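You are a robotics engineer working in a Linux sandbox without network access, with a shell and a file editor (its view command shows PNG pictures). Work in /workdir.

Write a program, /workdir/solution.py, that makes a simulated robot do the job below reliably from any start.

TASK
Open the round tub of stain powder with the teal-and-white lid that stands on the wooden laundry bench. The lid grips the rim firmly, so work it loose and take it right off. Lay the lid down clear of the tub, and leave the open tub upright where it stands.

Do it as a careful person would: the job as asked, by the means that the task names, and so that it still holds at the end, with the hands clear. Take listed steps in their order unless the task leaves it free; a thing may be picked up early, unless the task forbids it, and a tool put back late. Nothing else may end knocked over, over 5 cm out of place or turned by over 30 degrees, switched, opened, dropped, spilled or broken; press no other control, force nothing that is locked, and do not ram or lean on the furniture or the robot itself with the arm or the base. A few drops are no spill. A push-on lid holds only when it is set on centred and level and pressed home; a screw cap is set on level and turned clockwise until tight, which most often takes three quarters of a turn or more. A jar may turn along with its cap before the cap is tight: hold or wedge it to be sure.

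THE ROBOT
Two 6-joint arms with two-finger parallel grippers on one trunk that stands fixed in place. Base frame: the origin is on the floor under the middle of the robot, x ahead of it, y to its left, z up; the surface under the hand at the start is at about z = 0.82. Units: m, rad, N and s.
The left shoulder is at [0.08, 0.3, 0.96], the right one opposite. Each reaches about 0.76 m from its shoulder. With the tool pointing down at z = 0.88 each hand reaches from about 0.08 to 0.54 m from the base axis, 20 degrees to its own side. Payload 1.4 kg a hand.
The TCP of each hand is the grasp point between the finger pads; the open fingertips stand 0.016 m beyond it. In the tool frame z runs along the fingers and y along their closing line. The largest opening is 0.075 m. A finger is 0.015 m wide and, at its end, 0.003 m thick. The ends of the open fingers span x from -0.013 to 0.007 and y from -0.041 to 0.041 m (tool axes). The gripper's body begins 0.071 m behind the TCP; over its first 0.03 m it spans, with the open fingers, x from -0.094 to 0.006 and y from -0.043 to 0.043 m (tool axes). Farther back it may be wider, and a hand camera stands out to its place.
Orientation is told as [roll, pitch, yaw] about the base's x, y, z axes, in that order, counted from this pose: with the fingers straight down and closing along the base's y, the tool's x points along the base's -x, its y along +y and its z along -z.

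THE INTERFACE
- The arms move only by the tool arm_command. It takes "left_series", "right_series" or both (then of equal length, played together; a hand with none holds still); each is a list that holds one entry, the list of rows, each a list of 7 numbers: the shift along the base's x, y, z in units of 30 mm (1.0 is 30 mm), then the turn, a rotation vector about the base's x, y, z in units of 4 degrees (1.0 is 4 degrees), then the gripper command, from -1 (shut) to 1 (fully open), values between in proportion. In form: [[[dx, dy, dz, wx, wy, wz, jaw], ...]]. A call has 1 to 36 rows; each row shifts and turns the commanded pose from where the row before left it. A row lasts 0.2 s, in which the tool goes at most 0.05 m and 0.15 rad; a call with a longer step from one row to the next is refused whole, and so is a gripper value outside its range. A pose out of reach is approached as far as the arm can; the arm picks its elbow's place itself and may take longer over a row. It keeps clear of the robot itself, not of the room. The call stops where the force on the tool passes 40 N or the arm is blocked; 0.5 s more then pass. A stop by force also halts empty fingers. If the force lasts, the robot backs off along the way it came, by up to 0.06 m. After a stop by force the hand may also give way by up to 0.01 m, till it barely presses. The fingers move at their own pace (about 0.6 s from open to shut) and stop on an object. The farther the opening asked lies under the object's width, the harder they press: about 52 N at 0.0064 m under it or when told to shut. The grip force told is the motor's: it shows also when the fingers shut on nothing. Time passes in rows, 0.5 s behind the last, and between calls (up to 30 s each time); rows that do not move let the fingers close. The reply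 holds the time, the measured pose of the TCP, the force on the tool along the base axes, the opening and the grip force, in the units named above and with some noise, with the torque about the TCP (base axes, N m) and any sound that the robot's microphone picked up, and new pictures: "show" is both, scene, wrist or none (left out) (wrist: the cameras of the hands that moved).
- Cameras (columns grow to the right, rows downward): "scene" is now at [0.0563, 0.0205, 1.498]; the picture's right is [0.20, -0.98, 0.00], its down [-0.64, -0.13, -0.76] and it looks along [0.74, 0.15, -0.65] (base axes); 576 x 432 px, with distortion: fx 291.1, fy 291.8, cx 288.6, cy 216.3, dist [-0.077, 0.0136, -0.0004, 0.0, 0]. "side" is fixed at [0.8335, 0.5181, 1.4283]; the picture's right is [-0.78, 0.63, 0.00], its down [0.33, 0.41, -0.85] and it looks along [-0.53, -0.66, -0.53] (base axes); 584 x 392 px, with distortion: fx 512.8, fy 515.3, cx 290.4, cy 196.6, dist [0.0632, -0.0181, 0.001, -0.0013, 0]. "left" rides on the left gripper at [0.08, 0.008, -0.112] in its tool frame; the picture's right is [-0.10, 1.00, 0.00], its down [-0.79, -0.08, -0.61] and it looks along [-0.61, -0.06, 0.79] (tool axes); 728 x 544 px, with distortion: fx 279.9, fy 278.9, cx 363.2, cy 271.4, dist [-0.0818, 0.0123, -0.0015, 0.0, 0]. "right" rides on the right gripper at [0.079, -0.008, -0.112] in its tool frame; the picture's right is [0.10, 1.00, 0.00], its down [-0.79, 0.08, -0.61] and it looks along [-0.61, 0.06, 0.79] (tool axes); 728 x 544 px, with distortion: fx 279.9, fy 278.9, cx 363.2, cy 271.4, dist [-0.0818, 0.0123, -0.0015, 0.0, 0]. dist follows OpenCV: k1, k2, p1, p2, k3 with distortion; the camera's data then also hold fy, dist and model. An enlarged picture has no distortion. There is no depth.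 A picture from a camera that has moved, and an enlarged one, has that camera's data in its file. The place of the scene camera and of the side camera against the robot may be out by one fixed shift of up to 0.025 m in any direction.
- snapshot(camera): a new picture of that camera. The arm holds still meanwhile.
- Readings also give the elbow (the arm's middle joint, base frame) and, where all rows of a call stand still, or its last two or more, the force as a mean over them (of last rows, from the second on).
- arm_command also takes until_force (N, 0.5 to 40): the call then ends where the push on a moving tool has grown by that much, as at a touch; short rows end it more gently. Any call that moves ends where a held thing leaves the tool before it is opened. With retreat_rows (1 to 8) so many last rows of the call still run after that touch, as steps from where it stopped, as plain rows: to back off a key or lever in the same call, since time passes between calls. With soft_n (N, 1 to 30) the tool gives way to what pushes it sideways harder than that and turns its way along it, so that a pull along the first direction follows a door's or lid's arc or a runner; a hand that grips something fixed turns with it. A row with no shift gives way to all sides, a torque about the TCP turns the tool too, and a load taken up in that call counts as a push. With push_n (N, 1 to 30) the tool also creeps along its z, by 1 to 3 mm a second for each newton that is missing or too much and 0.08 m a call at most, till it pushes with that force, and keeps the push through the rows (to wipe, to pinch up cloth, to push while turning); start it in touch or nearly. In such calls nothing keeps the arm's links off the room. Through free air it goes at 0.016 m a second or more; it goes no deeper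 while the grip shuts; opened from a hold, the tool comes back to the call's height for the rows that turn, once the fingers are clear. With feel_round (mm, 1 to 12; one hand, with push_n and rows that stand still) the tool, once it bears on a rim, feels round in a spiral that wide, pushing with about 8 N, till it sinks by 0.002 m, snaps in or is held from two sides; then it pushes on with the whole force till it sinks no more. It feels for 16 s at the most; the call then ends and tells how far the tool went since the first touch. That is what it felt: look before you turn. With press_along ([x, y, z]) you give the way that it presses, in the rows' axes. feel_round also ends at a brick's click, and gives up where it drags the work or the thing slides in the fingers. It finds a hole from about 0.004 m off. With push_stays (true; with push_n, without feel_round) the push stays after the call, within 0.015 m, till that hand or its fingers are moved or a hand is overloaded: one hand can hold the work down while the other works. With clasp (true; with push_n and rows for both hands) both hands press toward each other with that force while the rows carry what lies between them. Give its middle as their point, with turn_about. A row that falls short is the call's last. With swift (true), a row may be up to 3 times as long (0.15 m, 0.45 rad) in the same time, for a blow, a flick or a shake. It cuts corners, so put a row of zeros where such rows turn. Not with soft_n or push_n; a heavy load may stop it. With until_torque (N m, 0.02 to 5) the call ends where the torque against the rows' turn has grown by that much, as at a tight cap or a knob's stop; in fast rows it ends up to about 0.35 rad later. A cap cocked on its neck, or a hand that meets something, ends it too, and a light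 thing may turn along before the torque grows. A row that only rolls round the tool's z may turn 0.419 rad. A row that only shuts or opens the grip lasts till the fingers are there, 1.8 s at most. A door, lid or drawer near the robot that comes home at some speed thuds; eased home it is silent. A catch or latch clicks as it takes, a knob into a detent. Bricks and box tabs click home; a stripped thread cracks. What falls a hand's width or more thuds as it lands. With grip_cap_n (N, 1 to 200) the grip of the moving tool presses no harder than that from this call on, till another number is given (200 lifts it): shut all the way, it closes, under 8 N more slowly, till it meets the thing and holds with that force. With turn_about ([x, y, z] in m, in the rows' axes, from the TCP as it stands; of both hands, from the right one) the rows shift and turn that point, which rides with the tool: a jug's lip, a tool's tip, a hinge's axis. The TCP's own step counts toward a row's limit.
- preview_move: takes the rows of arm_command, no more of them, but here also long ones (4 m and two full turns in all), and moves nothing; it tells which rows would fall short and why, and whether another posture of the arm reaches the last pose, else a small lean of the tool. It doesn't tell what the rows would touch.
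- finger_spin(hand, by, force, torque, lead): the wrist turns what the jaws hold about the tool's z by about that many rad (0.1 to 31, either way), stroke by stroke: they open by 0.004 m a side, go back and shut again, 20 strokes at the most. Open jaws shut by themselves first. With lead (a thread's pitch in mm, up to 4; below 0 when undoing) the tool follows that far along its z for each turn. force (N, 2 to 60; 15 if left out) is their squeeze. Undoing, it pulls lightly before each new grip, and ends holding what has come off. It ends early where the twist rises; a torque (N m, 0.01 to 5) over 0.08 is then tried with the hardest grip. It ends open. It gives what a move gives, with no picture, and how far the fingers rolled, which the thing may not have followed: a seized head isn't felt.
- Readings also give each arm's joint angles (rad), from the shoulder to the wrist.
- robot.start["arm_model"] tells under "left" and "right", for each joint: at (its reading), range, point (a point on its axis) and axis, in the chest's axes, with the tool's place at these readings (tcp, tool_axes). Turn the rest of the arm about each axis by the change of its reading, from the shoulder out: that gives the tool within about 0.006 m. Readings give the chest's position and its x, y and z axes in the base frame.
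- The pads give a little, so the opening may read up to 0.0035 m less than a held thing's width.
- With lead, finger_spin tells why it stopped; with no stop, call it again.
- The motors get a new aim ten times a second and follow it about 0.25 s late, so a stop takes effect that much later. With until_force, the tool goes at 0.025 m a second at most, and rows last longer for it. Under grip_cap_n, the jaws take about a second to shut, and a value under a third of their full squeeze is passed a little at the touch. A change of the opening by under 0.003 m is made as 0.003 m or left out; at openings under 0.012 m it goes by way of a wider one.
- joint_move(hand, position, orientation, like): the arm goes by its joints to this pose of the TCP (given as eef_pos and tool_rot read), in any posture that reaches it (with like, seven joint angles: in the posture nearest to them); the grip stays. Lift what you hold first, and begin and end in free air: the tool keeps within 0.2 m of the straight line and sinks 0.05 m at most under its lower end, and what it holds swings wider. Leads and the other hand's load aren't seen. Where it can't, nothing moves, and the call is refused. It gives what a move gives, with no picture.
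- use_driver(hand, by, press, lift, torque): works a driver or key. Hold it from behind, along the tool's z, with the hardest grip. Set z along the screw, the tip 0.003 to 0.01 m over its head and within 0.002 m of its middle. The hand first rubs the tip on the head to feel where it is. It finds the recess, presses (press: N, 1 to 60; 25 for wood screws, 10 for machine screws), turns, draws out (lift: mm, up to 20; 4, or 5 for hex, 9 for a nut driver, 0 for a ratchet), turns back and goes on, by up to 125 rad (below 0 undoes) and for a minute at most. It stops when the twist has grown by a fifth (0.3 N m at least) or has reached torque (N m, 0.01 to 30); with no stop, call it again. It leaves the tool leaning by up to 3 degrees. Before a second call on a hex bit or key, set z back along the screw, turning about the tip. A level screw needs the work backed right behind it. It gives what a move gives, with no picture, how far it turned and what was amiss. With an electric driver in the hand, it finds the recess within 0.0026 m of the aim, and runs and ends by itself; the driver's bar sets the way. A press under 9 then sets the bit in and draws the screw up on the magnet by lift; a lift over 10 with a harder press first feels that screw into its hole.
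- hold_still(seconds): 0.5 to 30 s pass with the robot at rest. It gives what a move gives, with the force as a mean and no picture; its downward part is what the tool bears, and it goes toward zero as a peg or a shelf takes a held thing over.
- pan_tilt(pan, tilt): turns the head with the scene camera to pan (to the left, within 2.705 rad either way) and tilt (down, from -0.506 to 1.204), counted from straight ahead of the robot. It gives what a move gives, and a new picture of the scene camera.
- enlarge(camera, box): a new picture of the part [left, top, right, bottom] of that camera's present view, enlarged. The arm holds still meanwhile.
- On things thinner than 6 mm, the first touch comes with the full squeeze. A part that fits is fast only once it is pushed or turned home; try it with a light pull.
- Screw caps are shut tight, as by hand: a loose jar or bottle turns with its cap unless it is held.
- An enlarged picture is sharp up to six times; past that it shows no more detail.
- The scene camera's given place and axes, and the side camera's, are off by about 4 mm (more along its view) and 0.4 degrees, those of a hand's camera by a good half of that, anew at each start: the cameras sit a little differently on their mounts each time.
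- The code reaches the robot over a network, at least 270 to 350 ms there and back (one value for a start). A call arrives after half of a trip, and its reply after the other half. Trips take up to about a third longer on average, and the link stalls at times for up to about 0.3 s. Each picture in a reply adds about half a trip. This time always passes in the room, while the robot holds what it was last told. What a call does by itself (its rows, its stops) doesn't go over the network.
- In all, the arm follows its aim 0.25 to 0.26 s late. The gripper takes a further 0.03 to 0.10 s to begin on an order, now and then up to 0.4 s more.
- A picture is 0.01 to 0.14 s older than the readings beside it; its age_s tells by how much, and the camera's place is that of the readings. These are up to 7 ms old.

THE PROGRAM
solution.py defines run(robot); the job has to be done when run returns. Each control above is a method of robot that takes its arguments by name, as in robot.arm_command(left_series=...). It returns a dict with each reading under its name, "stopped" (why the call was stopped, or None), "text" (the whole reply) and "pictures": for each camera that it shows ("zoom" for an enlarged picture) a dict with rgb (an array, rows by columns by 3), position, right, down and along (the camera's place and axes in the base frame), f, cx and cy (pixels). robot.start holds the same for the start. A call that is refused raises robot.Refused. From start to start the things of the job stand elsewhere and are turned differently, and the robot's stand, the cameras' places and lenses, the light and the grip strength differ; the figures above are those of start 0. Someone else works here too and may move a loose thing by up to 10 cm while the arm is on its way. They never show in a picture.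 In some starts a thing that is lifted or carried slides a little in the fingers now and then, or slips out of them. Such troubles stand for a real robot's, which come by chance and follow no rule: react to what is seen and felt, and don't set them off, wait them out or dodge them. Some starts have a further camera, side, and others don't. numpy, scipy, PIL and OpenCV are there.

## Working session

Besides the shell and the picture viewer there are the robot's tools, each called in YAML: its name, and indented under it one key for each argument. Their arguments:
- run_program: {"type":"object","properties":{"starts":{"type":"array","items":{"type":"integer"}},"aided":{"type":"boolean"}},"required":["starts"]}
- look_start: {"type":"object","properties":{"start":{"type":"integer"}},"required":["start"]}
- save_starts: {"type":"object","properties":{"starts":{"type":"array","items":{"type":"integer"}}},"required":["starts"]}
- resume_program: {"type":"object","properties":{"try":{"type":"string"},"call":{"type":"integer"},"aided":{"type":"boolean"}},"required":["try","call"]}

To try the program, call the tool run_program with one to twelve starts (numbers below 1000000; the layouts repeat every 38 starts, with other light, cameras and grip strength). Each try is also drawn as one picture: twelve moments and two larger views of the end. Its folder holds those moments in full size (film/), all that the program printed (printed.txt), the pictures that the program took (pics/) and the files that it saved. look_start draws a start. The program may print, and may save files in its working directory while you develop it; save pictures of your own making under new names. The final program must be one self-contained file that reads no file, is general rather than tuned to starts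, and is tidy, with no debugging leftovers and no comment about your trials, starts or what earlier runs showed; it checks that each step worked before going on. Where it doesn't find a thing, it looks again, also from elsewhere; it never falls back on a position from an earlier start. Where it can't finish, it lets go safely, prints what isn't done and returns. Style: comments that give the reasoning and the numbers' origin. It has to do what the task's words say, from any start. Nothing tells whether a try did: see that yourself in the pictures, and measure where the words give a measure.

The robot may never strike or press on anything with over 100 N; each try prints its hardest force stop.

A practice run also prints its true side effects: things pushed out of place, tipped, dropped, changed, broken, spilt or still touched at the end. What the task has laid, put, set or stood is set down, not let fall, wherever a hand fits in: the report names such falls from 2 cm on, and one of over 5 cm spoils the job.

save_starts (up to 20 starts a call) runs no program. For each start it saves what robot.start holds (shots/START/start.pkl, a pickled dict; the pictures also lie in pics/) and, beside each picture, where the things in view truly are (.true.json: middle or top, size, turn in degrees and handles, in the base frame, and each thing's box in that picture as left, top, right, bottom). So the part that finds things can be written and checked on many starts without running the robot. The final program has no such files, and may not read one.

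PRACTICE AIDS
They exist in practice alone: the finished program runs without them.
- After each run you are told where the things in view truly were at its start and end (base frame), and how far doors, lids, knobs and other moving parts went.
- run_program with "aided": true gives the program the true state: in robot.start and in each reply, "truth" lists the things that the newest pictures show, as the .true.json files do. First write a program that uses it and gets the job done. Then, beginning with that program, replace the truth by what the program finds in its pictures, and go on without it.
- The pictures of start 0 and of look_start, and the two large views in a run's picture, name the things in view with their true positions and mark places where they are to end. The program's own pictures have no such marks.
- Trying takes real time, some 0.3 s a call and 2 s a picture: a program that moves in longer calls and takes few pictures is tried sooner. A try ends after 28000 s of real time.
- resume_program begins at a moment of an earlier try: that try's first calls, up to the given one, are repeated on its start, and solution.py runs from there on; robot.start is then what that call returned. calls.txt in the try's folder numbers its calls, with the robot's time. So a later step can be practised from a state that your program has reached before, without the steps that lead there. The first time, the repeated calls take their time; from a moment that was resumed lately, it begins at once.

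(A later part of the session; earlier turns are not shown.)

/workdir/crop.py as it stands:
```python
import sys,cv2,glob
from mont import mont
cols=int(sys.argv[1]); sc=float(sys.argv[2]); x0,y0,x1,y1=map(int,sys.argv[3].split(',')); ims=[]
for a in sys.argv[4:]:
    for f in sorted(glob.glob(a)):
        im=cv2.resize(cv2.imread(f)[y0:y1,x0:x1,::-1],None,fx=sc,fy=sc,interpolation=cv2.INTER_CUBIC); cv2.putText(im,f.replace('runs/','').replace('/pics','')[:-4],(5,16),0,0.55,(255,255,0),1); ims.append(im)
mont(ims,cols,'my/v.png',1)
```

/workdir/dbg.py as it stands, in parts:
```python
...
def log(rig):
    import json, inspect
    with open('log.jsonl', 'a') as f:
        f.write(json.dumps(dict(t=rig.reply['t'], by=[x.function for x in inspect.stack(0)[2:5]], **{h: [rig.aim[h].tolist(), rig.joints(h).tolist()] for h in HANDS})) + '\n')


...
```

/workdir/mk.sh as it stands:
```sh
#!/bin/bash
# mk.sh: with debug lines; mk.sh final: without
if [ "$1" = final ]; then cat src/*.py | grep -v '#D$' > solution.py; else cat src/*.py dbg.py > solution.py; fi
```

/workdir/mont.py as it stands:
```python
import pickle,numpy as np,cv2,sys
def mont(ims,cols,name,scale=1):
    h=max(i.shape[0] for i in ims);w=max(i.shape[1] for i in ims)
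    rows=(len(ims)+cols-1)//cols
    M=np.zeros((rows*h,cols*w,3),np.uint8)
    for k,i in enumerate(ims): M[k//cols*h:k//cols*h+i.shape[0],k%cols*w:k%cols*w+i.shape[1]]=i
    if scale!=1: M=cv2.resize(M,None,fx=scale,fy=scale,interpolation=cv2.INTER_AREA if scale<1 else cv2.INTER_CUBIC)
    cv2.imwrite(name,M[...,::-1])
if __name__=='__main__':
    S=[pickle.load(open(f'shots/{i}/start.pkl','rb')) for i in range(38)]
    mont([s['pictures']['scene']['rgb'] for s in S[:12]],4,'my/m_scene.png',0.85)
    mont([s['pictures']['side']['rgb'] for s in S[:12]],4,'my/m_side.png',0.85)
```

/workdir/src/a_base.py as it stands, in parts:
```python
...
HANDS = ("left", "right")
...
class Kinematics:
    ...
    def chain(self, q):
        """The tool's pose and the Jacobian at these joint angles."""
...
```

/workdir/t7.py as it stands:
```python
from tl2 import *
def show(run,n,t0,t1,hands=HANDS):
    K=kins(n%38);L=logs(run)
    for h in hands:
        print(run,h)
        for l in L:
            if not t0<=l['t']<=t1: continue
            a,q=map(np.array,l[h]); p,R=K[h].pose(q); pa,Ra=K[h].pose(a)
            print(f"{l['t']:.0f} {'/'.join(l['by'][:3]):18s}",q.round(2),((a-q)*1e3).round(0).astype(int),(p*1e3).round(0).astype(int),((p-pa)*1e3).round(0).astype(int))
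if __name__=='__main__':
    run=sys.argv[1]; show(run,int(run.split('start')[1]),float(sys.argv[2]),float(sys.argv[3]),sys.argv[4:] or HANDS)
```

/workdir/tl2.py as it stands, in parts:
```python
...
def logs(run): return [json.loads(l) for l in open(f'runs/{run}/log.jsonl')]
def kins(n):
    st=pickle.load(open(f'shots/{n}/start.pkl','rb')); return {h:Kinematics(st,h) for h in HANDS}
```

run_program:
  starts: [44,50,51,52,53,54,55,56]
  aided: true

```text
start 44: the program crashed; ended at 11 s after 7 calls; force stops 0; side effects: none; picture: runs/030_start44/film.png
truly, at the start (base frame, m): stain powder tub middle [0.61, -0.122, 0.883], turned 72.0 degrees; lid middle [0.61, -0.122, 0.944], turned 72.0 degrees; rack light button middle [0.723, -0.436, 0.836], slid to -0.0 (shut 0.0, open 0.002); rack down button middle [0.748, -0.437, 0.836], slid to -0.0 (shut 0.0, open 0.002); drying rack remote middle [0.764, -0.445, 0.827], turned -90.0 degrees; fan swing button middle [0.743, -0.519, 0.836], slid to -0.0 (shut 0.0, open 0.002); plastic hanger middle [0.861, 0.365, 0.823], turned -94.0 degrees; fan remote middle [0.757, -0.529, 0.827], turned -99.0 degrees; fan speed button middle [0.767, -0.523, 0.836], slid to -0.0 (shut 0.0, open 0.002); sponge middle [0.69, -0.625, 0.836]
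truly, at the end (base frame, m): stain powder tub middle [0.61, -0.122, 0.883], turned 72.0 degrees; lid middle [0.61, -0.122, 0.944], turned 72.0 degrees; rack light button middle [0.723, -0.436, 0.836], slid to -0.0 (shut 0.0, open 0.002); rack down button middle [0.748, -0.437, 0.836], slid to -0.0 (shut 0.0, open 0.002); drying rack remote middle [0.764, -0.445, 0.827], turned -90.0 degrees; fan remote middle [0.757, -0.529, 0.827], turned -99.0 degrees; sock middle [0.901, -0.337, 0.825], its own corners (two of the hem, then the upper outer ends) [[0.768, -0.197, 0.829], [0.831, -0.394, 0.822], [1.075, -0.435, 0.823], [1.081, -0.355, 0.825]], the middle of its top edge [0.855, -0.313, 0.822], 100% lying open; sponge middle [0.69, -0.625, 0.836]; hand towel middle [0.927, -0.018, 0.823], its own corners [[0.728, 0.149, 0.824], [0.714, -0.152, 0.823], [1.116, -0.177, 0.824], [1.131, 0.124, 0.824]], 100% lying open
truly, parts that move: rack light button slides from 0 (shut) to 2 (open) mm: -0 at the start, -0 to -0 on the way, -0 at the end; rack down button slides from 0 (shut) to 2 (open) mm: -0 at the start, -0 to -0 on the way, -0 at the end; fan swing button slides from 0 (shut) to 2 (open) mm: -0 at the start, -0 to -0 on the way, -0 at the end; fan speed button slides from 0 (shut) to 2 (open) mm: -0 at the start, -0 to -0 on the way, -0 at the end; fan remote power button slides from 0 (shut) to 2 (open) mm: -0 at the start, -0 to -0 on the way, -0 at the end
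Traceback (most recent call last):
  File "solution.py", line 892, in run
    job.work()
    ~~~~~~~~^^
  File "solution.py", line 868, in work
    self.approach(lid)
    ~~~~~~~~~~~~~^^^^^
  File "solution.py", line 682, in approach
    self.sight(reach=0.045)
    ~~~~~~~~~~^^^^^^^^^^^^^
  File "solution.py", line 631, in sight
    tub = self.measure(hand, reach, lid)
  File "solution.py", line 622, in measure
    tub = find_tub(self.rig.picture(hand), *self.tubs[hand], reach + wider, lid)
  File "solution.py", line 442, in find_tub
    for guess in search_tub(pic, top, axis, reach, with_lid)
                                                   ^^^^^^^^
NameError: name 'with_lid' is not defined. Did you mean: 'find_lid'?

start 50: the program crashed; ended at 12 s after 7 calls; force stops 0; side effects: none; picture: runs/030_start50/film.png
truly, at the start (base frame, m): stain powder tub middle [0.432, -0.12, 0.883], turned 82.0 degrees; lid middle [0.432, -0.12, 0.944], turned 82.0 degrees; rack light button middle [0.647, -0.462, 0.836], slid to -0.0 (shut 0.0, open 0.002); rack down button middle [0.672, -0.462, 0.836], slid to -0.0 (shut 0.0, open 0.002); drying rack remote middle [0.688, -0.47, 0.827], turned -90.0 degrees; rack stop button middle [0.697, -0.462, 0.836], slid to -0.0 (shut 0.0, open 0.002); plastic hanger middle [0.786, 0.34, 0.823], turned -94.0 degrees; fan swing button middle [0.667, -0.545, 0.836], slid to -0.0 (shut 0.0, open 0.002); fan remote middle [0.682, -0.555, 0.827], turned -99.0 degrees; fan speed button middle [0.692, -0.549, 0.836], slid to -0.0 (shut 0.0, open 0.002); fan remote power button middle [0.716, -0.553, 0.836], slid to -0.0 (shut 0.0, open 0.002); sponge middle [0.614, -0.65, 0.836]; sock middle [0.825, -0.363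, 0.825], its own corners (two of the hem, then the upper outer ends) [[0.693, -0.223, 0.829], [0.755, -0.42, 0.822], [0.999, -0.461, 0.823], [1.005, -0.38, 0.825]], the middle of its top edge [0.779, -0.338, 0.822], 100% lying open
truly, at the end (base frame, m): stain powder tub middle [0.432, -0.12, 0.883], turned 82.0 degrees; lid middle [0.432, -0.12, 0.944], turned 82.0 degrees; rack light button middle [0.647, -0.462, 0.836], slid to -0.0 (shut 0.0, open 0.002); rack down button middle [0.672, -0.462, 0.836], slid to -0.0 (shut 0.0, open 0.002); drying rack remote middle [0.688, -0.47, 0.827], turned -90.0 degrees; rack stop button middle [0.697, -0.462, 0.836], slid to -0.0 (shut 0.0, open 0.002); fan remote middle [0.682, -0.555, 0.827], turned -99.0 degrees
truly, parts that move: rack light button slides from 0 (shut) to 2 (open) mm: -0 at the start, -0 to -0 on the way, -0 at the end; rack down button slides from 0 (shut) to 2 (open) mm: -0 at the start, -0 to -0 on the way, -0 at the end; rack stop button slides from 0 (shut) to 2 (open) mm: -0 at the start, -0 to -0 on the way, -0 at the end; fan swing button slides from 0 (shut) to 2 (open) mm: -0 at the start, -0 to -0 on the way, -0 at the end; fan speed button slides from 0 (shut) to 2 (open) mm: -0 at the start, -0 to -0 on the way, -0 at the end; fan remote power button slides from 0 (shut) to 2 (open) mm: -0 at the start, -0 to -0 on the way, -0 at the end
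Traceback (most recent call last):
  File "solution.py", line 892, in run
    job.work()
    ~~~~~~~~^^
  File "solution.py", line 868, in work
    self.approach(lid)
    ~~~~~~~~~~~~~^^^^^
  File "solution.py", line 682, in approach
    self.sight(reach=0.045)
    ~~~~~~~~~~^^^^^^^^^^^^^
  File "solution.py", line 631, in sight
    tub = self.measure(hand, reach, lid)
  File "solution.py", line 622, in measure
    tub = find_tub(self.rig.picture(hand), *self.tubs[hand], reach + wider, lid)
  File "solution.py", line 442, in find_tub
    for guess in search_tub(pic, top, axis, reach, with_lid)
                                                   ^^^^^^^^
NameError: name 'with_lid' is not defined. Did you mean: 'find_lid'?

start 51: the program crashed; ended at 11 s after 7 calls; force stops 0; side effects: none; picture: runs/030_start51/film.png
truly, at the start (base frame, m): stain powder tub middle [0.617, -0.07, 0.883], turned -26.0 degrees; lid middle [0.617, -0.07, 0.944], turned -26.0 degrees; plastic hanger middle [0.806, 0.396, 0.823], turned -90.0 degrees; drying rack remote middle [0.774, -0.419, 0.827], turned -86.0 degrees; fan remote middle [0.774, -0.504, 0.827], turned -95.0 degrees; sponge middle [0.715, -0.604, 0.836]
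truly, at the end (base frame, m): stain powder tub middle [0.617, -0.07, 0.883], turned -26.0 degrees; lid middle [0.617, -0.07, 0.944], turned -26.0 degrees; hand towel middle [0.902, 0.02, 0.823], its own corners [[0.691, 0.169, 0.824], [0.7, -0.132, 0.823], [1.103, -0.124, 0.824], [1.094, 0.178, 0.824]], 100% lying open; drying rack remote middle [0.774, -0.419, 0.827], turned -86.0 degrees; plastic hanger middle [0.806, 0.396, 0.823], turned -90.0 degrees; sock middle [0.902, -0.301, 0.825], its own corners (two of the hem, then the upper outer ends) [[0.758, -0.172, 0.829], [0.837, -0.363, 0.822], [1.083, -0.384, 0.823], [1.082, -0.304, 0.825]], the middle of its top edge [0.854, -0.28, 0.822], 100% lying open; fan remote middle [0.774, -0.504, 0.827], turned -95.0 degrees
Traceback (most recent call last):
  File "solution.py", line 892, in run
    job.work()
    ~~~~~~~~^^
  File "solution.py", line 868, in work
    self.approach(lid)
    ~~~~~~~~~~~~~^^^^^
  File "solution.py", line 682, in approach
    self.sight(reach=0.045)
    ~~~~~~~~~~^^^^^^^^^^^^^
  File "solution.py", line 631, in sight
    tub = self.measure(hand, reach, lid)
  File "solution.py", line 622, in measure
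    tub = find_tub(self.rig.picture(hand), *self.tubs[hand], reach + wider, lid)
  File "solution.py", line 442, in find_tub
    for guess in search_tub(pic, top, axis, reach, with_lid)
                                                   ^^^^^^^^
NameError: name 'with_lid' is not defined. Did you mean: 'find_lid'?

start 52: the program crashed; ended at 11 s after 7 calls; force stops 0; side effects: none; picture: runs/030_start52/film.png
truly, at the start (base frame, m): stain powder tub middle [0.576, -0.065, 0.883], turned -113.0 degrees; lid middle [0.576, -0.065, 0.944], turned -113.0 degrees; plastic hanger middle [0.742, 0.497, 0.823], turned -85.0 degrees; drying rack remote middle [0.779, -0.318, 0.827], turned -81.0 degrees; sponge middle [0.736, -0.507, 0.836]; fan remote middle [0.787, -0.402, 0.827], turned -90.0 degrees
truly, at the end (base frame, m): stain powder tub middle [0.576, -0.065, 0.883], turned -113.0 degrees; lid middle [0.576, -0.065, 0.944], turned -113.0 degrees; drying rack remote middle [0.779, -0.318, 0.827], turned -81.0 degrees; fan remote middle [0.787, -0.402, 0.827], turned -90.0 degrees; hand towel middle [0.869, 0.13, 0.823], its own corners [[0.646, 0.262, 0.824], [0.682, -0.038, 0.823], [1.082, 0.005, 0.824], [1.047, 0.304, 0.824]], 100% lying open; sponge middle [0.736, -0.507, 0.836]; sock middle [0.897, -0.189, 0.825], its own corners (two of the hem, then the upper outer ends) [[0.743, -0.073, 0.829], [0.837, -0.256, 0.822], [1.084, -0.257, 0.823], [1.077, -0.176, 0.825]], the middle of its top edge [0.847, -0.172, 0.822], 100% lying open
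Traceback (most recent call last):
  File "solution.py", line 892, in run
    job.work()
    ~~~~~~~~^^
  File "solution.py", line 868, in work
    self.approach(lid)
    ~~~~~~~~~~~~~^^^^^
  File "solution.py", line 682, in approach
    self.sight(reach=0.045)
    ~~~~~~~~~~^^^^^^^^^^^^^
  File "solution.py", line 631, in sight
    tub = self.measure(hand, reach, lid)
  File "solution.py", line 622, in measure
    tub = find_tub(self.rig.picture(hand), *self.tubs[hand], reach + wider, lid)
  File "solution.py", line 442, in find_tub
    for guess in search_tub(pic, top, axis, reach, with_lid)
                                                   ^^^^^^^^
NameError: name 'with_lid' is not defined. Did you mean: 'find_lid'?

start 53: the program crashed; ended at 11 s after 7 calls; force stops 0; side effects: none; picture: runs/030_start53/film.png
truly, at the start (base frame, m): stain powder tub middle [0.533, 0.05, 0.883], turned -24.0 degrees; lid middle [0.533, 0.05, 0.944], turned -24.0 degrees; drying rack remote middle [0.724, -0.391, 0.827], turned -87.0 degrees; rack stop button middle [0.733, -0.383, 0.836], slid to -0.0 (shut 0.0, open 0.002); plastic hanger middle [0.769, 0.423, 0.823], turned -91.0 degrees; sponge middle [0.663, -0.576, 0.836]
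truly, at the end (base frame, m): stain powder tub middle [0.533, 0.05, 0.883], turned -24.0 degrees; lid middle [0.533, 0.05, 0.944], turned -24.0 degrees; plastic hanger middle [0.769, 0.423, 0.823], turned -91.0 degrees; hand towel middle [0.859, 0.045, 0.823], its own corners [[0.65, 0.198, 0.824], [0.655, -0.103, 0.823], [1.058, -0.101, 0.824], [1.053, 0.2, 0.824]], 100% lying open; drying rack remote middle [0.724, -0.391, 0.827], turned -87.0 degrees
truly, parts that move: rack stop button slides from 0 (shut) to 2 (open) mm: -0 at the start, -0 to -0 on the way, -0 at the end
Traceback (most recent call last):
  File "solution.py", line 892, in run
    job.work()
    ~~~~~~~~^^
  File "solution.py", line 868, in work
    self.approach(lid)
    ~~~~~~~~~~~~~^^^^^
  File "solution.py", line 682, in approach
    self.sight(reach=0.045)
    ~~~~~~~~~~^^^^^^^^^^^^^
  File "solution.py", line 631, in sight
    tub = self.measure(hand, reach, lid)
  File "solution.py", line 622, in measure
    tub = find_tub(self.rig.picture(hand), *self.tubs[hand], reach + wider, lid)
  File "solution.py", line 442, in find_tub
    for guess in search_tub(pic, top, axis, reach, with_lid)
                                                   ^^^^^^^^
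NameError: name 'with_lid' is not defined. Did you mean: 'find_lid'?

start 54: the program crashed; ended at 11 s after 7 calls; force stops 0; side effects: none; picture: runs/030_start54/film.png
truly, at the start (base frame, m): stain powder tub middle [0.455, -0.018, 0.883], turned -140.0 degrees; rack light button middle [0.633, -0.402, 0.836], slid to -0.0 (shut 0.0, open 0.002); rack down button middle [0.658, -0.402, 0.836], slid to -0.0 (shut 0.0, open 0.002); lid middle [0.455, -0.018, 0.944], turned -140.0 degrees; drying rack remote middle [0.673, -0.41, 0.827], turned -91.0 degrees; rack stop button middle [0.683, -0.403, 0.836], slid to -0.0 (shut 0.0, open 0.002); fan swing button middle [0.652, -0.485, 0.836], slid to -0.0 (shut 0.0, open 0.002); rack up button middle [0.708, -0.403, 0.836], slid to -0.0 (shut 0.0, open 0.002); fan remote middle [0.666, -0.495, 0.827], turned -100.0 degrees; fan speed button middle [0.677, -0.489, 0.836], slid to -0.0 (shut 0.0, open 0.002); plastic hanger middle [0.778, 0.399, 0.823], turned -95.0 degrees; sponge middle [0.598, -0.59, 0.836]; fan remote power button middle [0.701, -0.493, 0.836], slid to -0.0 (shut 0.0, open 0.002); sock middle [0.812, -0.304, 0.825], its own corners (two of the hem, then the upper outer ends) [[0.68, -0.163, 0.829], [0.741, -0.36, 0.822], [0.985, -0.404, 0.823], [0.991, -0.323, 0.825]], the middle of its top edge [0.766, -0.279, 0.822], 100% lying open; peg jaw middle [0.718, -0.607, 0.825], turned to -0.0 degrees (shut 0.0, open 16.0)
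truly, at the end (base frame, m): stain powder tub middle [0.455, -0.018, 0.883], turned -140.0 degrees; lid middle [0.455, -0.018, 0.944], turned -140.0 degrees; rack light button middle [0.633, -0.402, 0.836], slid to -0.0 (shut 0.0, open 0.002); rack down button middle [0.658, -0.402, 0.836], slid to -0.0 (shut 0.0, open 0.002); rack stop button middle [0.683, -0.403, 0.836], slid to -0.0 (shut 0.0, open 0.002); drying rack remote middle [0.673, -0.41, 0.827], turned -91.0 degrees; rack up button middle [0.708, -0.403, 0.836], slid to -0.0 (shut 0.0, open 0.002); fan swing button middle [0.652, -0.485, 0.836], slid to -0.0 (shut 0.0, open 0.002); plastic hanger middle [0.778, 0.399, 0.823], turned -95.0 degrees; fan speed button middle [0.677, -0.489, 0.836], slid to -0.0 (shut 0.0, open 0.002); fan remote middle [0.666, -0.495, 0.827], turned -100.0 degrees
truly, parts that move: rack light button slides from 0 (shut) to 2 (open) mm: -0 at the start, -0 to -0 on the way, -0 at the end; rack down button slides from 0 (shut) to 2 (open) mm: -0 at the start, -0 to -0 on the way, -0 at the end; rack stop button slides from 0 (shut) to 2 (open) mm: -0 at the start, -0 to -0 on the way, -0 at the end; fan swing button slides from 0 (shut) to 2 (open) mm: -0 at the start, -0 to -0 on the way, -0 at the end; rack up button slides from 0 (shut) to 2 (open) mm: -0 at the start, -0 to -0 on the way, -0 at the end; fan speed button slides from 0 (shut) to 2 (open) mm: -0 at the start, -0 to -0 on the way, -0 at the end; fan remote power button slides from 0 (shut) to 2 (open) mm: -0 at the start, -0 to -0 on the way, -0 at the end; peg jaw turns from 0 (shut) to 16 (open) degrees: -0 at the start, -0 to -0 on the way, -0 at the end
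Traceback (most recent call last):
  File "solution.py", line 892, in run
    job.work()
    ~~~~~~~~^^
  File "solution.py", line 868, in work
    self.approach(lid)
    ~~~~~~~~~~~~~^^^^^
  File "solution.py", line 682, in approach
    self.sight(reach=0.045)
    ~~~~~~~~~~^^^^^^^^^^^^^
  File "solution.py", line 631, in sight
    tub = self.measure(hand, reach, lid)
  File "solution.py", line 622, in measure
    tub = find_tub(self.rig.picture(hand), *self.tubs[hand], reach + wider, lid)
  File "solution.py", line 442, in find_tub
    for guess in search_tub(pic, top, axis, reach, with_lid)
                                                   ^^^^^^^^
NameError: name 'with_lid' is not defined. Did you mean: 'find_lid'?

start 55: the program crashed; ended at 11 s after 7 calls; force stops 0; side effects: none; picture: runs/030_start55/film.png
truly, at the start (base frame, m): stain powder tub middle [0.499, -0.03, 0.883], turned -159.0 degrees; lid middle [0.499, -0.03, 0.944], turned -159.0 degrees; rack light button middle [0.722, -0.385, 0.836], slid to -0.0 (shut 0.0, open 0.002); plastic hanger middle [0.769, 0.427, 0.823], turned -88.0 degrees; rack down button middle [0.747, -0.382, 0.836], slid to -0.0 (shut 0.0, open 0.002); drying rack remote middle [0.764, -0.388, 0.827], turned -84.0 degrees; fan remote middle [0.767, -0.473, 0.827], turned -93.0 degrees; fan speed button middle [0.776, -0.466, 0.836], slid to -0.0 (shut 0.0, open 0.002); sponge middle [0.711, -0.576, 0.836]; fan remote power button middle [0.801, -0.467, 0.836], slid to -0.0 (shut 0.0, open 0.002)
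truly, at the end (base frame, m): stain powder tub middle [0.499, -0.03, 0.883], turned -159.0 degrees; lid middle [0.499, -0.03, 0.944], turned -159.0 degrees; rack light button middle [0.722, -0.385, 0.836], slid to -0.0 (shut 0.0, open 0.002); rack down button middle [0.747, -0.382, 0.836], slid to -0.0 (shut 0.0, open 0.002); drying rack remote middle [0.764, -0.388, 0.827], turned -84.0 degrees; hand towel middle [0.877, 0.054, 0.823], its own corners [[0.661, 0.197, 0.824], [0.681, -0.104, 0.823], [1.083, -0.082, 0.824], [1.064, 0.218, 0.824]], 100% lying open
truly, parts that move: rack light button slides from 0 (shut) to 2 (open) mm: -0 at the start, -0 to -0 on the way, -0 at the end; rack down button slides from 0 (shut) to 2 (open) mm: -0 at the start, -0 to -0 on the way, -0 at the end; fan speed button slides from 0 (shut) to 2 (open) mm: -0 at the start, -0 to -0 on the way, -0 at the end; fan remote power button slides from 0 (shut) to 2 (open) mm: -0 at the start, -0 to -0 on the way, -0 at the end
Traceback (most recent call last):
  File "solution.py", line 892, in run
    job.work()
    ~~~~~~~~^^
  File "solution.py", line 868, in work
    self.approach(lid)
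    ~~~~~~~~~~~~~^^^^^
  File "solution.py", line 682, in approach
    self.sight(reach=0.045)
    ~~~~~~~~~~^^^^^^^^^^^^^
  File "solution.py", line 631, in sight
    tub = self.measure(hand, reach, lid)
  File "solution.py", line 622, in measure
    tub = find_tub(self.rig.picture(hand), *self.tubs[hand], reach + wider, lid)
  File "solution.py", line 442, in find_tub
    for guess in search_tub(pic, top, axis, reach, with_lid)
                                                   ^^^^^^^^
NameError: name 'with_lid' is not defined. Did you mean: 'find_lid'?

start 56: the program crashed; ended at 11 s after 7 calls; force stops 0; side effects: none; picture: runs/030_start56/film.png
truly, at the start (base frame, m): stain powder tub middle [0.451, 0.164, 0.883], turned -1.0 degrees; lid middle [0.451, 0.164, 0.944], turned -1.0 degrees; rack light button middle [0.692, -0.328, 0.836], slid to -0.0 (shut 0.0, open 0.002); rack down button middle [0.717, -0.325, 0.836], slid to -0.0 (shut 0.0, open 0.002); plastic hanger middle [0.71, 0.485, 0.823], turned -86.0 degrees; drying rack remote middle [0.734, -0.33, 0.827], turned -82.0 degrees; fan swing button middle [0.724, -0.407, 0.836], slid to -0.0 (shut 0.0, open 0.002); rack stop button middle [0.741, -0.321, 0.836], slid to -0.0 (shut 0.0, open 0.002); fan remote middle [0.74, -0.415, 0.827], turned -91.0 degrees; sponge middle [0.688, -0.519, 0.836]; fan speed button middle [0.749, -0.407, 0.836], slid to -0.0 (shut 0.0, open 0.002); rack up button middle [0.766, -0.318, 0.836], slid to -0.0 (shut 0.0, open 0.002); fan remote power button middle [0.774, -0.408, 0.836], slid to -0.0 (shut 0.0, open 0.002)
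truly, at the end (base frame, m): stain powder tub middle [0.451, 0.164, 0.883], turned -1.0 degrees; lid middle [0.451, 0.164, 0.944], turned -1.0 degrees; plastic hanger middle [0.71, 0.485, 0.823], turned -86.0 degrees
truly, parts that move: rack light button slides from 0 (shut) to 2 (open) mm: -0 at the start, -0 to -0 on the way, -0 at the end; rack down button slides from 0 (shut) to 2 (open) mm: -0 at the start, -0 to -0 on the way, -0 at the end; fan swing button slides from 0 (shut) to 2 (open) mm: -0 at the start, -0 to -0 on the way, -0 at the end; rack stop button slides from 0 (shut) to 2 (open) mm: -0 at the start, -0 to -0 on the way, -0 at the end; fan speed button slides from 0 (shut) to 2 (open) mm: -0 at the start, -0 to -0 on the way, -0 at the end; rack up button slides from 0 (shut) to 2 (open) mm: -0 at the start, -0 to -0 on the way, -0 at the end; fan remote power button slides from 0 (shut) to 2 (open) mm: -0 at the start, -0 to -0 on the way, -0 at the end
Traceback (most recent call last):
  File "solution.py", line 892, in run
    job.work()
    ~~~~~~~~^^
  File "solution.py", line 868, in work
    self.approach(lid)
    ~~~~~~~~~~~~~^^^^^
  File "solution.py", line 682, in approach
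    self.sight(reach=0.045)
    ~~~~~~~~~~^^^^^^^^^^^^^
  File "solution.py", line 631, in sight
    tub = self.measure(hand, reach, lid)
  File "solution.py", line 622, in measure
    tub = find_tub(self.rig.picture(hand), *self.tubs[hand], reach + wider, lid)
  File "solution.py", line 442, in find_tub
    for guess in search_tub(pic, top, axis, reach, with_lid)
                                                   ^^^^^^^^
NameError: name 'with_lid' is not defined. Did you mean: 'find_lid'?
```

```bash
cd /workdir && sed -i 's/reach, with_lid)/reach, lid)/' src/c2_fit.py && cat > lint.py <<'E'
import dis,builtins,types,re,ast
src=open('solution.py').read(); code=compile(src,'s','exec'); g={}; exec(code,g)
def walk(c):
    for i in dis.get_instructions(c):
        if i.opname=='LOAD_GLOBAL' and i.argval not in g and not hasattr(builtins,i.argval): print('UNDEFINED',i.argval,c.co_name)
    for k in c.co_consts:
        if isinstance(k,types.CodeType): walk(k)
walk(code)
t=ast.parse(src)
defs={n.name for n in ast.walk(t) if isinstance(n,ast.FunctionDef)}|{n.attr for n in ast.walk(t) if isinstance(n,ast.Attribute) and isinstance(n.ctx,ast.Store)}
for n in ast.walk(t):
    if isinstance(n,ast.Attribute) and ast.unparse(n.value).split('.')[-1] in('self','rig','stance','job','kin') and n.attr not in defs: print('NOATTR',ast.unparse(n))
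for name in list(g)+list(defs):
    if not name.startswith('__') and name!='run' and len(re.findall(r'\b'+name+r'\b',src))<2: print('UNUSED',name)
E
echo 'python3 lint.py' >> mk.sh; ./mk.sh
```

```text
UNUSED TRIES
```

run_program:
  starts: [44,51]
  aided: true

```text
start 44: the program ran to its end; ended at 133 s after 90 calls; force stops 0; side effects: none; picture: runs/031_start44/film.png
truly, at the start (base frame, m): stain powder tub middle [0.61, -0.122, 0.883], turned 72.0 degrees; lid middle [0.61, -0.122, 0.944], turned 72.0 degrees; rack light button middle [0.723, -0.436, 0.836], slid to -0.0 (shut 0.0, open 0.002); rack down button middle [0.748, -0.437, 0.836], slid to -0.0 (shut 0.0, open 0.002); drying rack remote middle [0.764, -0.445, 0.827], turned -90.0 degrees; fan swing button middle [0.743, -0.519, 0.836], slid to -0.0 (shut 0.0, open 0.002); plastic hanger middle [0.861, 0.365, 0.823], turned -94.0 degrees; fan remote middle [0.757, -0.529, 0.827], turned -99.0 degrees; fan speed button middle [0.767, -0.523, 0.836], slid to -0.0 (shut 0.0, open 0.002); sponge middle [0.69, -0.625, 0.836]
truly, at the end (base frame, m): stain powder tub middle [0.617, -0.099, 0.883], turned 65.0 degrees; lid middle [0.618, -0.265, 0.825], turned 36.0 degrees; rack light button middle [0.723, -0.436, 0.836], slid to -0.0 (shut 0.0, open 0.002); rack down button middle [0.748, -0.437, 0.836], slid to -0.0 (shut 0.0, open 0.002); drying rack remote middle [0.764, -0.445, 0.827], turned -90.0 degrees; fan remote middle [0.757, -0.529, 0.827], turned -99.0 degrees; sponge middle [0.69, -0.625, 0.836]; sock middle [0.901, -0.337, 0.825], its own corners (two of the hem, then the upper outer ends) [[0.768, -0.197, 0.829], [0.831, -0.394, 0.822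], [1.075, -0.435, 0.823], [1.081, -0.355, 0.825]], the middle of its top edge [0.855, -0.313, 0.822], 100% lying open
truly, parts that move: rack light button slides from 0 (shut) to 2 (open) mm: -0 at the start, -0 to -0 on the way, -0 at the end; rack down button slides from 0 (shut) to 2 (open) mm: -0 at the start, -0 to -0 on the way, -0 at the end; fan swing button slides from 0 (shut) to 2 (open) mm: -0 at the start, -0 to -0 on the way, -0 at the end; fan speed button slides from 0 (shut) to 2 (open) mm: -0 at the start, -0 to -0 on the way, -0 at the end; fan remote power button slides from 0 (shut) to 2 (open) mm: -0 at the start, -0 to -0 on the way, -0 at the end; rack stop button slides from 0 (shut) to 2 (open) mm: -0 at the start, -0 to -0 on the way, -0 at the end; rack up button slides from 0 (shut) to 2 (open) mm: -0 at the start, -0 to -0 on the way, -0 at the end; peg jaw turns from 0 (shut) to 16 (open) degrees: -0 at the start, -0 to -0 on the way, -0 at the end
Done: the tub is open and its lid lies on the bench.

start 51: the program ran to its end; ended at 121 s after 77 calls; force stops 0; side effects: none; picture: runs/031_start51/film.png
truly, at the start (base frame, m): stain powder tub middle [0.617, -0.07, 0.883], turned -26.0 degrees; lid middle [0.617, -0.07, 0.944], turned -26.0 degrees; plastic hanger middle [0.806, 0.396, 0.823], turned -90.0 degrees; drying rack remote middle [0.774, -0.419, 0.827], turned -86.0 degrees; fan remote middle [0.774, -0.504, 0.827], turned -95.0 degrees; sponge middle [0.715, -0.604, 0.836]
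truly, at the end (base frame, m): stain powder tub middle [0.615, -0.069, 0.883], turned -29.0 degrees; lid middle [0.615, -0.246, 0.825], turned -56.0 degrees; drying rack remote middle [0.774, -0.419, 0.827], turned -86.0 degrees; fan remote middle [0.774, -0.504, 0.827], turned -95.0 degrees; sponge middle [0.715, -0.604, 0.836]; plastic hanger middle [0.806, 0.396, 0.823], turned -90.0 degrees; sock middle [0.902, -0.301, 0.825], its own corners (two of the hem, then the upper outer ends) [[0.758, -0.172, 0.829], [0.837, -0.363, 0.822], [1.083, -0.384, 0.823], [1.082, -0.304, 0.825]], the middle of its top edge [0.854, -0.28, 0.822], 100% lying open; hand towel middle [0.902, 0.02, 0.823], its own corners [[0.691, 0.169, 0.824], [0.7, -0.132, 0.823], [1.103, -0.124, 0.824], [1.094, 0.178, 0.824]], 100% lying open; peg jaw middle [0.835, -0.611, 0.825], turned to -0.0 degrees (shut 0.0, open 16.0); clothes peg middle [0.829, -0.617, 0.825], turned -15.0 degrees
truly, parts that move: rack light button slides from 0 (shut) to 2 (open) mm: -0 at the start, -0 to -0 on the way, -0 at the end; rack down button slides from 0 (shut) to 2 (open) mm: -0 at the start, -0 to -0 on the way, -0 at the end; rack stop button slides from 0 (shut) to 2 (open) mm: -0 at the start, -0 to -0 on the way, -0 at the end; rack up button slides from 0 (shut) to 2 (open) mm: -0 at the start, -0 to -0 on the way, -0 at the end; fan swing button slides from 0 (shut) to 2 (open) mm: -0 at the start, -0 to -0 on the way, -0 at the end; fan speed button slides from 0 (shut) to 2 (open) mm: -0 at the start, -0 to -0 on the way, -0 at the end; fan remote power button slides from 0 (shut) to 2 (open) mm: -0 at the start, -0 to -0 on the way, -0 at the end; peg jaw turns from 0 (shut) to 16 (open) degrees: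 -0 at the start, -0 to -0 on the way, -0 at the end
Done: the tub is open and its lid lies on the bench.
```

```bash
cd /workdir && cat runs/031_start*/dbg.txt
```

```text
start t0 tub 610 -122 883 y72 t0 lid 610 -122 944 y72 t0 
high t8  
standoff t10  
[ 0.604 -0.114  0.949] right push 70 dip -6 skew 32
35mm t18  
   miss r 3.5 l 4.2
   miss r 1.0 l 2.2
touch t35  
N16 t39 tub 612 -121 883 y70 t0 lid 612 -121 944 y70 t0 
   prop d26 out-2.4 d26 out2.4
   depth 17.9 out 6.5 lean 6.6
opened0.004 tilt0 loose True t43 tub 612 -120 883 y70 t0 lid 612 -120 945 y70 t0 heard: pop
back t51 tub 611 -120 883 y69 t0 lid 611 -120 945 y69 t0 
   place [ 0.606 -0.112  0.949] (array([ 0.  , -0.18,  0.  ]), 40, 30)
   miss r 5.0 l 3.9
   miss r 0.6 l 0.7
touch t71 tub 613 -114 883 y69 t0 lid 613 -114 945 y69 t0 
in t74 e1 ez0 gap74 tub 615 -104 883 y66 t0 lid 615 -103 945 y66 t0 
   depth 17.8 out 9.9 lean -11.8
raised t77 e4 ez-4 gap24 tub 617 -99 883 y65 t0 lid 616 -97 949 y65 t6 
   depth -2.8 out 11.1 lean -12.4
raised t79 e7 ez-7 gap24 tub 617 -99 883 y65 t0 lid 617 -97 950 y66 t8 
   depth -6.0 out 11.3 lean -12.2
raised t82 e8 ez-5 gap24 tub 617 -99 883 y65 t0 lid 619 -93 951 y66 t10 
   depth -8.5 out 3.2 lean -12.6
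raised t84 e7 ez-3 gap24 tub 617 -99 883 y65 t0 lid 621 -87 952 y66 t12 
   depth -12.0 out -3.8 lean -12.6
pinch t91 e1 ez-1 gap8 tub 617 -99 883 y65 t0 lid 621 -86 955 y66 t16 
lift t93 e24 ez-24 gap8 tub 617 -99 883 y65 t0 lid 621 -88 960 y67 t21 
   apart 0.03982342487901018
over t98 e6 ez-6 gap8 tub 617 -99 883 y65 t0 lid 623 -260 972 y37 t43 
-0 1 7 edge t107 e15 ez14 gap8 tub 617 -99 883 y65 t0 lid 620 -264 859 y36 t40 
-0 0 -0 1 1 1 0 2 9 down t123 e17 ez16 gap34 tub 617 -99 883 y65 t0 lid 618 -266 830 y37 t5 
out t126 e6 ez2 gap34 tub 617 -99 883 y65 t0 lid 618 -265 825 y36 t0 
end t132  
[ 0.608 -0.258  0.83 ]
start t0 tub 617 -70 883 y-26 t0 lid 617 -70 944 y-26 t0 
high t8  
standoff t11  
[ 0.608 -0.064  0.949] right push 70 dip -6 skew 32
35mm t18  
   miss r 2.2 l 2.0
touch t32  
N16 t36  
   prop d28 out0.7 d27 out3.2
   depth 17.6 out -0.3 lean 6.7
opened0.004 tilt0 loose True t40 tub 616 -70 883 y-28 t0 lid 616 -69 945 y-27 t0 heard: pop
back t49 tub 615 -70 883 y-29 t0 lid 614 -70 945 y-28 t0 
   place [ 0.606 -0.064  0.949] (array([ 0.  , -0.18,  0.  ]), 40, 30)
   miss r 3.5 l 0.8
touch t62  
in t66 e1 ez0 gap75 tub 615 -70 883 y-29 t0 lid 614 -70 945 y-29 t0 
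   depth 17.2 out -0.2 lean -11.0
raised t68 e3 ez-2 gap24 tub 615 -69 883 y-29 t0 lid 615 -68 952 y-29 t9 
   depth -5.0 out -2.7 lean -11.2
raised t71 e4 ez1 gap24 tub 615 -69 883 y-29 t0 lid 615 -68 955 y-29 t12 
   depth -8.7 out -10.3 lean -11.0
pinch t77 e1 ez0 gap9 tub 615 -69 883 y-29 t0 lid 616 -67 958 y-28 t16 
lift t79 e12 ez-11 gap9 tub 615 -69 883 y-29 t0 lid 616 -67 981 y-29 t17 
   apart 0.049285367501692025
over t84 e12 ez-12 gap9 tub 615 -69 883 y-29 t0 lid 610 -244 979 y-56 t36 
1 -0 1 1 5 10 edge t98 e17 ez16 gap9 tub 615 -69 883 y-29 t0 lid 615 -244 852 y-56 t30 
-2 -2 -1 -1 -1 7 down t110 e14 ez12 gap34 tub 615 -69 883 y-29 t0 lid 617 -246 830 y-55 t5 
out t113 e6 ez-2 gap34 tub 615 -69 883 y-29 t0 lid 615 -246 825 y-56 t0 
end t120  
[ 0.604 -0.238  0.83 ]
```

```bash
cd /workdir && python3 t7.py 031_start44 50 93 left; ls runs/031_start44/pics | grep png | tr '\n' ' '; python3 crop.py 3 1.4 190,20,540,320 $(ls runs/031_start44/pics/*right.png | tail -8 | sed -n '1,3p;5,7p')
```

```text
031_start44 left
51 go/go/pry          [ 0.36  1.02  1.06  0.02  0.6  -0.31] [ -4 -27  22  -8  -5 -10] [596 -42 907] [ 1 -3 -9]
56 go/go/pinch        [ 0.35  0.99  1.03  0.09  0.59 -0.33] [ -6 -24  -4  13  -9 -14] [599 -32 923] [ -1  -3 -15]
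59 seat/pinch/work    [ 0.36  1.01  0.94  0.11  0.6  -0.32] [ 0 10 -4 12  2 -2] [604 -46 944] [1 0 7]
60 nudge/settle/seat  [ 0.37  1.03  0.93  0.13  0.6  -0.32] [ 1  1  8  1  6 -2] [603 -46 935] [1 0 4]
61 nudge/settle/seat  [ 0.37  1.02  0.94  0.12  0.61 -0.32] [ 0 -6 10  1 -1 -2] [604 -45 934] [2 0 0]
63 nudge/settle/seat  [ 0.37  1.02  0.94  0.13  0.61 -0.32] [  0 -14  12  -6  -7  -2] [603 -45 933] [ 2  0 -5]
64 nudge/settle/seat  [ 0.37  1.02  0.94  0.12  0.61 -0.32] [ -1 -20  11  -4 -13  -3] [604 -46 933] [ 2  0 -9]
65 nudge/settle/seat  [ 0.37  1.03  0.94  0.12  0.61 -0.32] [ -1 -28  15  -5 -14  -1] [604 -46 934] [  3   0 -13]
67 nudge/settle/seat  [ 0.37  1.02  0.95  0.11  0.6  -0.31] [  0 -28  10  10 -10  -6] [604 -46 938] [  3  -1 -12]
68 nudge/settle/seat  [ 0.37  1.02  0.95  0.11  0.6  -0.31] [  0 -28   9  11 -10  -6] [604 -46 938] [  3  -1 -13]
71 nudge/seat/pinch   [ 0.38  1.02  0.89  0.14  0.61 -0.31] [1 1 2 7 2 2] [603 -55 953] [1 0 2]
73 press/pinch/work   [ 0.42  1.04  0.87  0.14  0.57 -0.31] [ 0 16 15  9 -6  9] [586 -80 951] [ 4 -1 17]
74 relax/pinch/work   [ 0.42  1.04  0.86  0.13  0.57 -0.3 ] [ 1 -3 11  4  1 -6] [587 -80 955] [2 0 3]
77 shift/pinch/work   [ 0.42  1.04  0.87  0.12  0.58 -0.3 ] [ 1 -1  7 15  0 -7] [588 -80 955] [ 3 -1  4]
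79 shift/pinch/work   [ 0.42  1.04  0.87  0.12  0.58 -0.3 ] [ 1  0  5 20 -1 -8] [588 -81 956] [ 3 -1  4]
82 shift/pinch/work   [ 0.42  1.04  0.87  0.11  0.58 -0.3 ] [ 1 -1  7 24  0 -1] [589 -81 957] [ 4 -1  6]
84 shift/pinch/work   [ 0.42  1.04  0.86  0.11  0.57 -0.31] [ 2 -2  8 32  1  0] [590 -81 958] [ 5 -1  7]
86 relax/pinch/work   [ 0.42  1.04  0.85  0.1   0.57 -0.3 ] [ 0 -2 11  2 -1 -2] [592 -82 961] [ 2 -1  3]
89 go/go/pinch        [ 0.34  0.99  0.98  0.09  0.58 -0.34] [ -3 -23  48  20   2   2] [608 -34 946] [ 8 -5  7]
91 pinch/work/run     [ 0.34  0.99  0.98  0.08  0.58 -0.34] [ -2 -21  45  22   2   2] [608 -33 946] [ 8 -5  8]
000_left.png 000_right.png 000_scene.png 000_side.png 001_scene.png 003_scene.png 005_scene.png 007_left.png 008_right.png 011_left.png 012_right.png 017_left.png 018_right.png 025_left.png 030_left.png 031_right.png 041_left.png 042_right.png 043_scene.png 045_right.png 054_right.png 057_right.png 062_right.png 065_right.png 067_right.png 070_right.png 072_right.png 078_right.png 082_right.png 104_left.png 109_scene.png 
```

View /workdir/my/v.png

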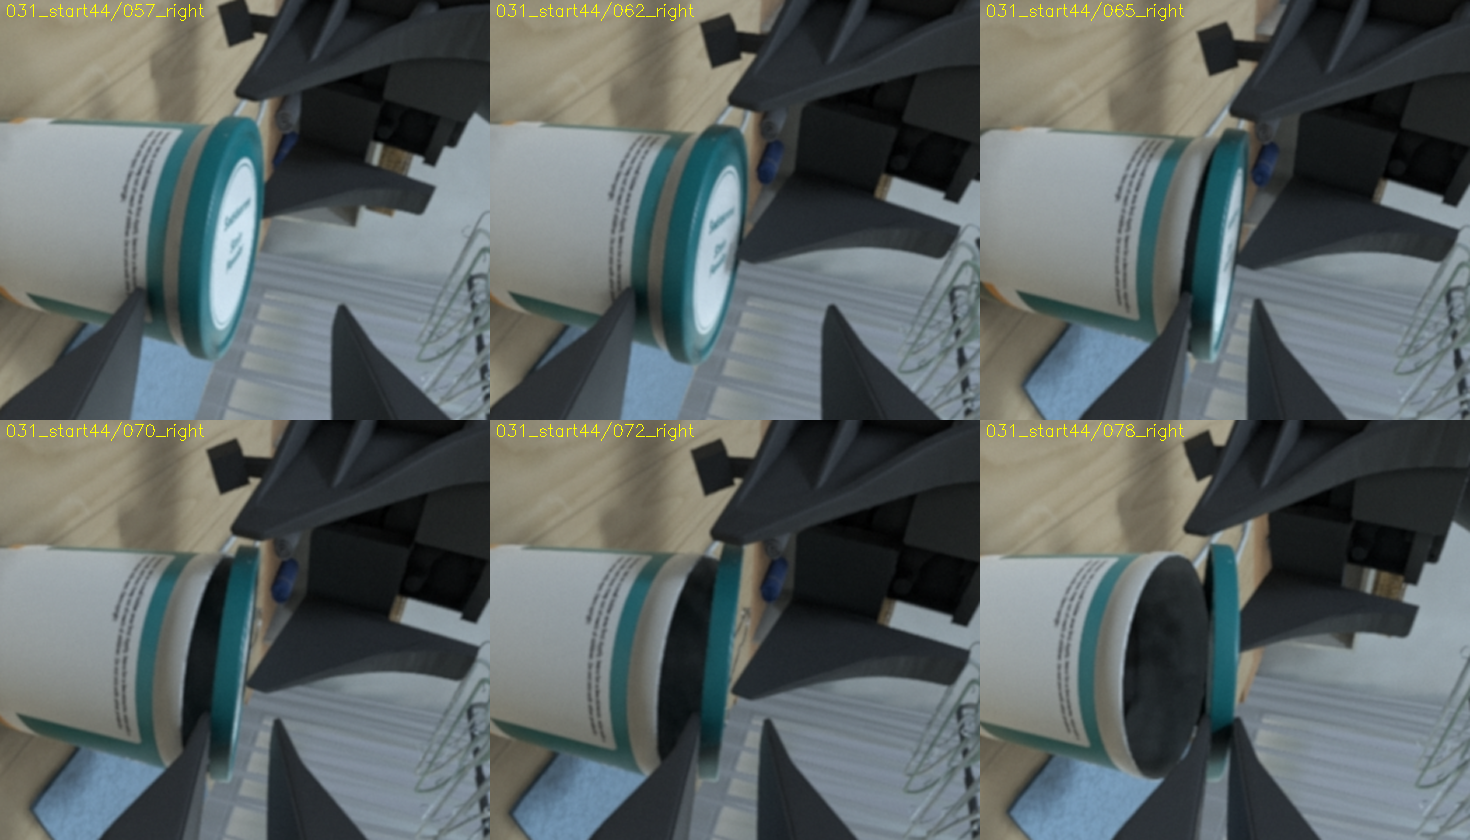

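```bash
cd /workdir && cat > t14.py <<'E'
from tl2 import *
import os
D=[[] for _ in range(6)]
for run in sorted(os.listdir('runs')):
    if run<'027' or not os.path.exists(f'runs/{run}/log.jsonl'): continue
    L=logs(run)
    for h in HANDS:
        for a,b in zip(L,L[1:]):
            if b['by'][0] not in('go','nudge','seat') or b['by'][:2] in (['nudge','seat'],['seat','pry'],['seat','lift']): continue
            a0,q0=map(np.array,a[h]); a1,q1=map(np.array,b[h])
            if np.allclose(a0,a1): continue
            for j in range(6): D[j].append((q1[j]-q0[j],a1[j]-q1[j],a1[j]-q0[j]))
for j in range(6):
    d=np.array(D[j])*1e3
    for name,m in (('big+',d[:,0]>40),('big-',d[:,0]<-40),('small+',(d[:,0]>5)&(d[:,0]<=40)),('small-',(d[:,0]<-5)&(d[:,0]>=-40)),('stuck',abs(d[:,0])<=2)):
        print(j,name,m.sum(),np.percentile(d[m,1],[2,16,50,84,98]).round(0))
K=kins(0)['left']; print(K.low,K.high)
for q in ([0.37,1.02,0.94,0.12,0.61,-0.32],[-0.09,1.27,1.23,-1.3,0.29,1.99],[-0.05,1.01,0.99,0.4,0.4,0.87]):
    print(K.chain(np.array(q))[1][:3].round(2))
E
python3 t14.py
```

```text
0 big+ 65 [-2.  1.  3.  7. 15.]
0 big- 67 [-7. -6. -3. -1.  5.]
0 small+ 53 [-5.  2.  5.  9. 13.]
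0 small- 38 [-6. -5. -3.  2.  5.]
0 stuck 136 [-5. -1.  3.  5. 11.]
1 big+ 105 [-11.   6.  10.  15.  25.]
1 big- 104 [-29. -21.  -7.   9.  20.]
1 small+ 58 [ -1.   8.  12.  17. 134.]
1 small- 39 [-29. -22. -11.  -3.  14.]
1 stuck 72 [-27. -12.   2.  12.  21.]
2 big+ 160 [-13.   0.   7.  12.  22.]
2 big- 67 [-68. -16.  -9.   6.  28.]
2 small+ 51 [-124.   -4.    6.   15.   28.]
2 small- 83 [-44. -16.  -8.   6.  20.]
2 stuck 26 [-17. -11.  -1.  13.  21.]
3 big+ 82 [-34.  -7.   6.  17.  36.]
3 big- 169 [-25. -15.  -7.   0.  11.]
3 small+ 50 [-25. -10.   2.  12.  36.]
3 small- 71 [-29. -15.  -5.   5.  21.]
3 stuck 20 [-21. -16.  -2.  10.  71.]
4 big+ 54 [-5.  2.  5. 10. 12.]
4 big- 90 [-15. -11.  -8.  -4.  -1.]
4 small+ 79 [-5.  1.  5.  9. 15.]
4 small- 40 [-16. -10.  -6.  -2.   6.]
4 stuck 104 [-13. -10.  -3.   7.  12.]
5 big+ 67 [-4. -0.  4. 10. 17.]
5 big- 110 [-16. -10.  -5.  -1.   4.]
5 small+ 50 [-11.  -3.   3.   9.  13.]
5 small- 42 [-15. -10.  -2.   4.  11.]
5 stuck 90 [-12.  -6.  -2.   5.  17.]
[-2.58309 -1.53589  0.03491 -1.53589  0.03491 -2.05949] [3.01942 2.05949 3.05433 1.53589 3.10669 2.05949]
[[-0.35 -0.02 -0.15 -0.12  0.14 -0.04]
 [-0.54  0.01  0.06  0.05  0.06 -0.01]
 [-0.   -0.61 -0.39 -0.14 -0.06  0.  ]]
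[[-0.12 -0.04 -0.11  0.05  0.16  0.  ]
 [-0.55 -0.   -0.01  0.    0.02  0.01]
 [-0.   -0.52 -0.27 -0.07  0.06  0.04]]
[[-0.14 -0.01 -0.15 -0.1   0.11  0.01]
 [-0.55 -0.   -0.01 -0.    0.04 -0.01]
 [-0.   -0.52 -0.3  -0.05 -0.12  0.04]]
```

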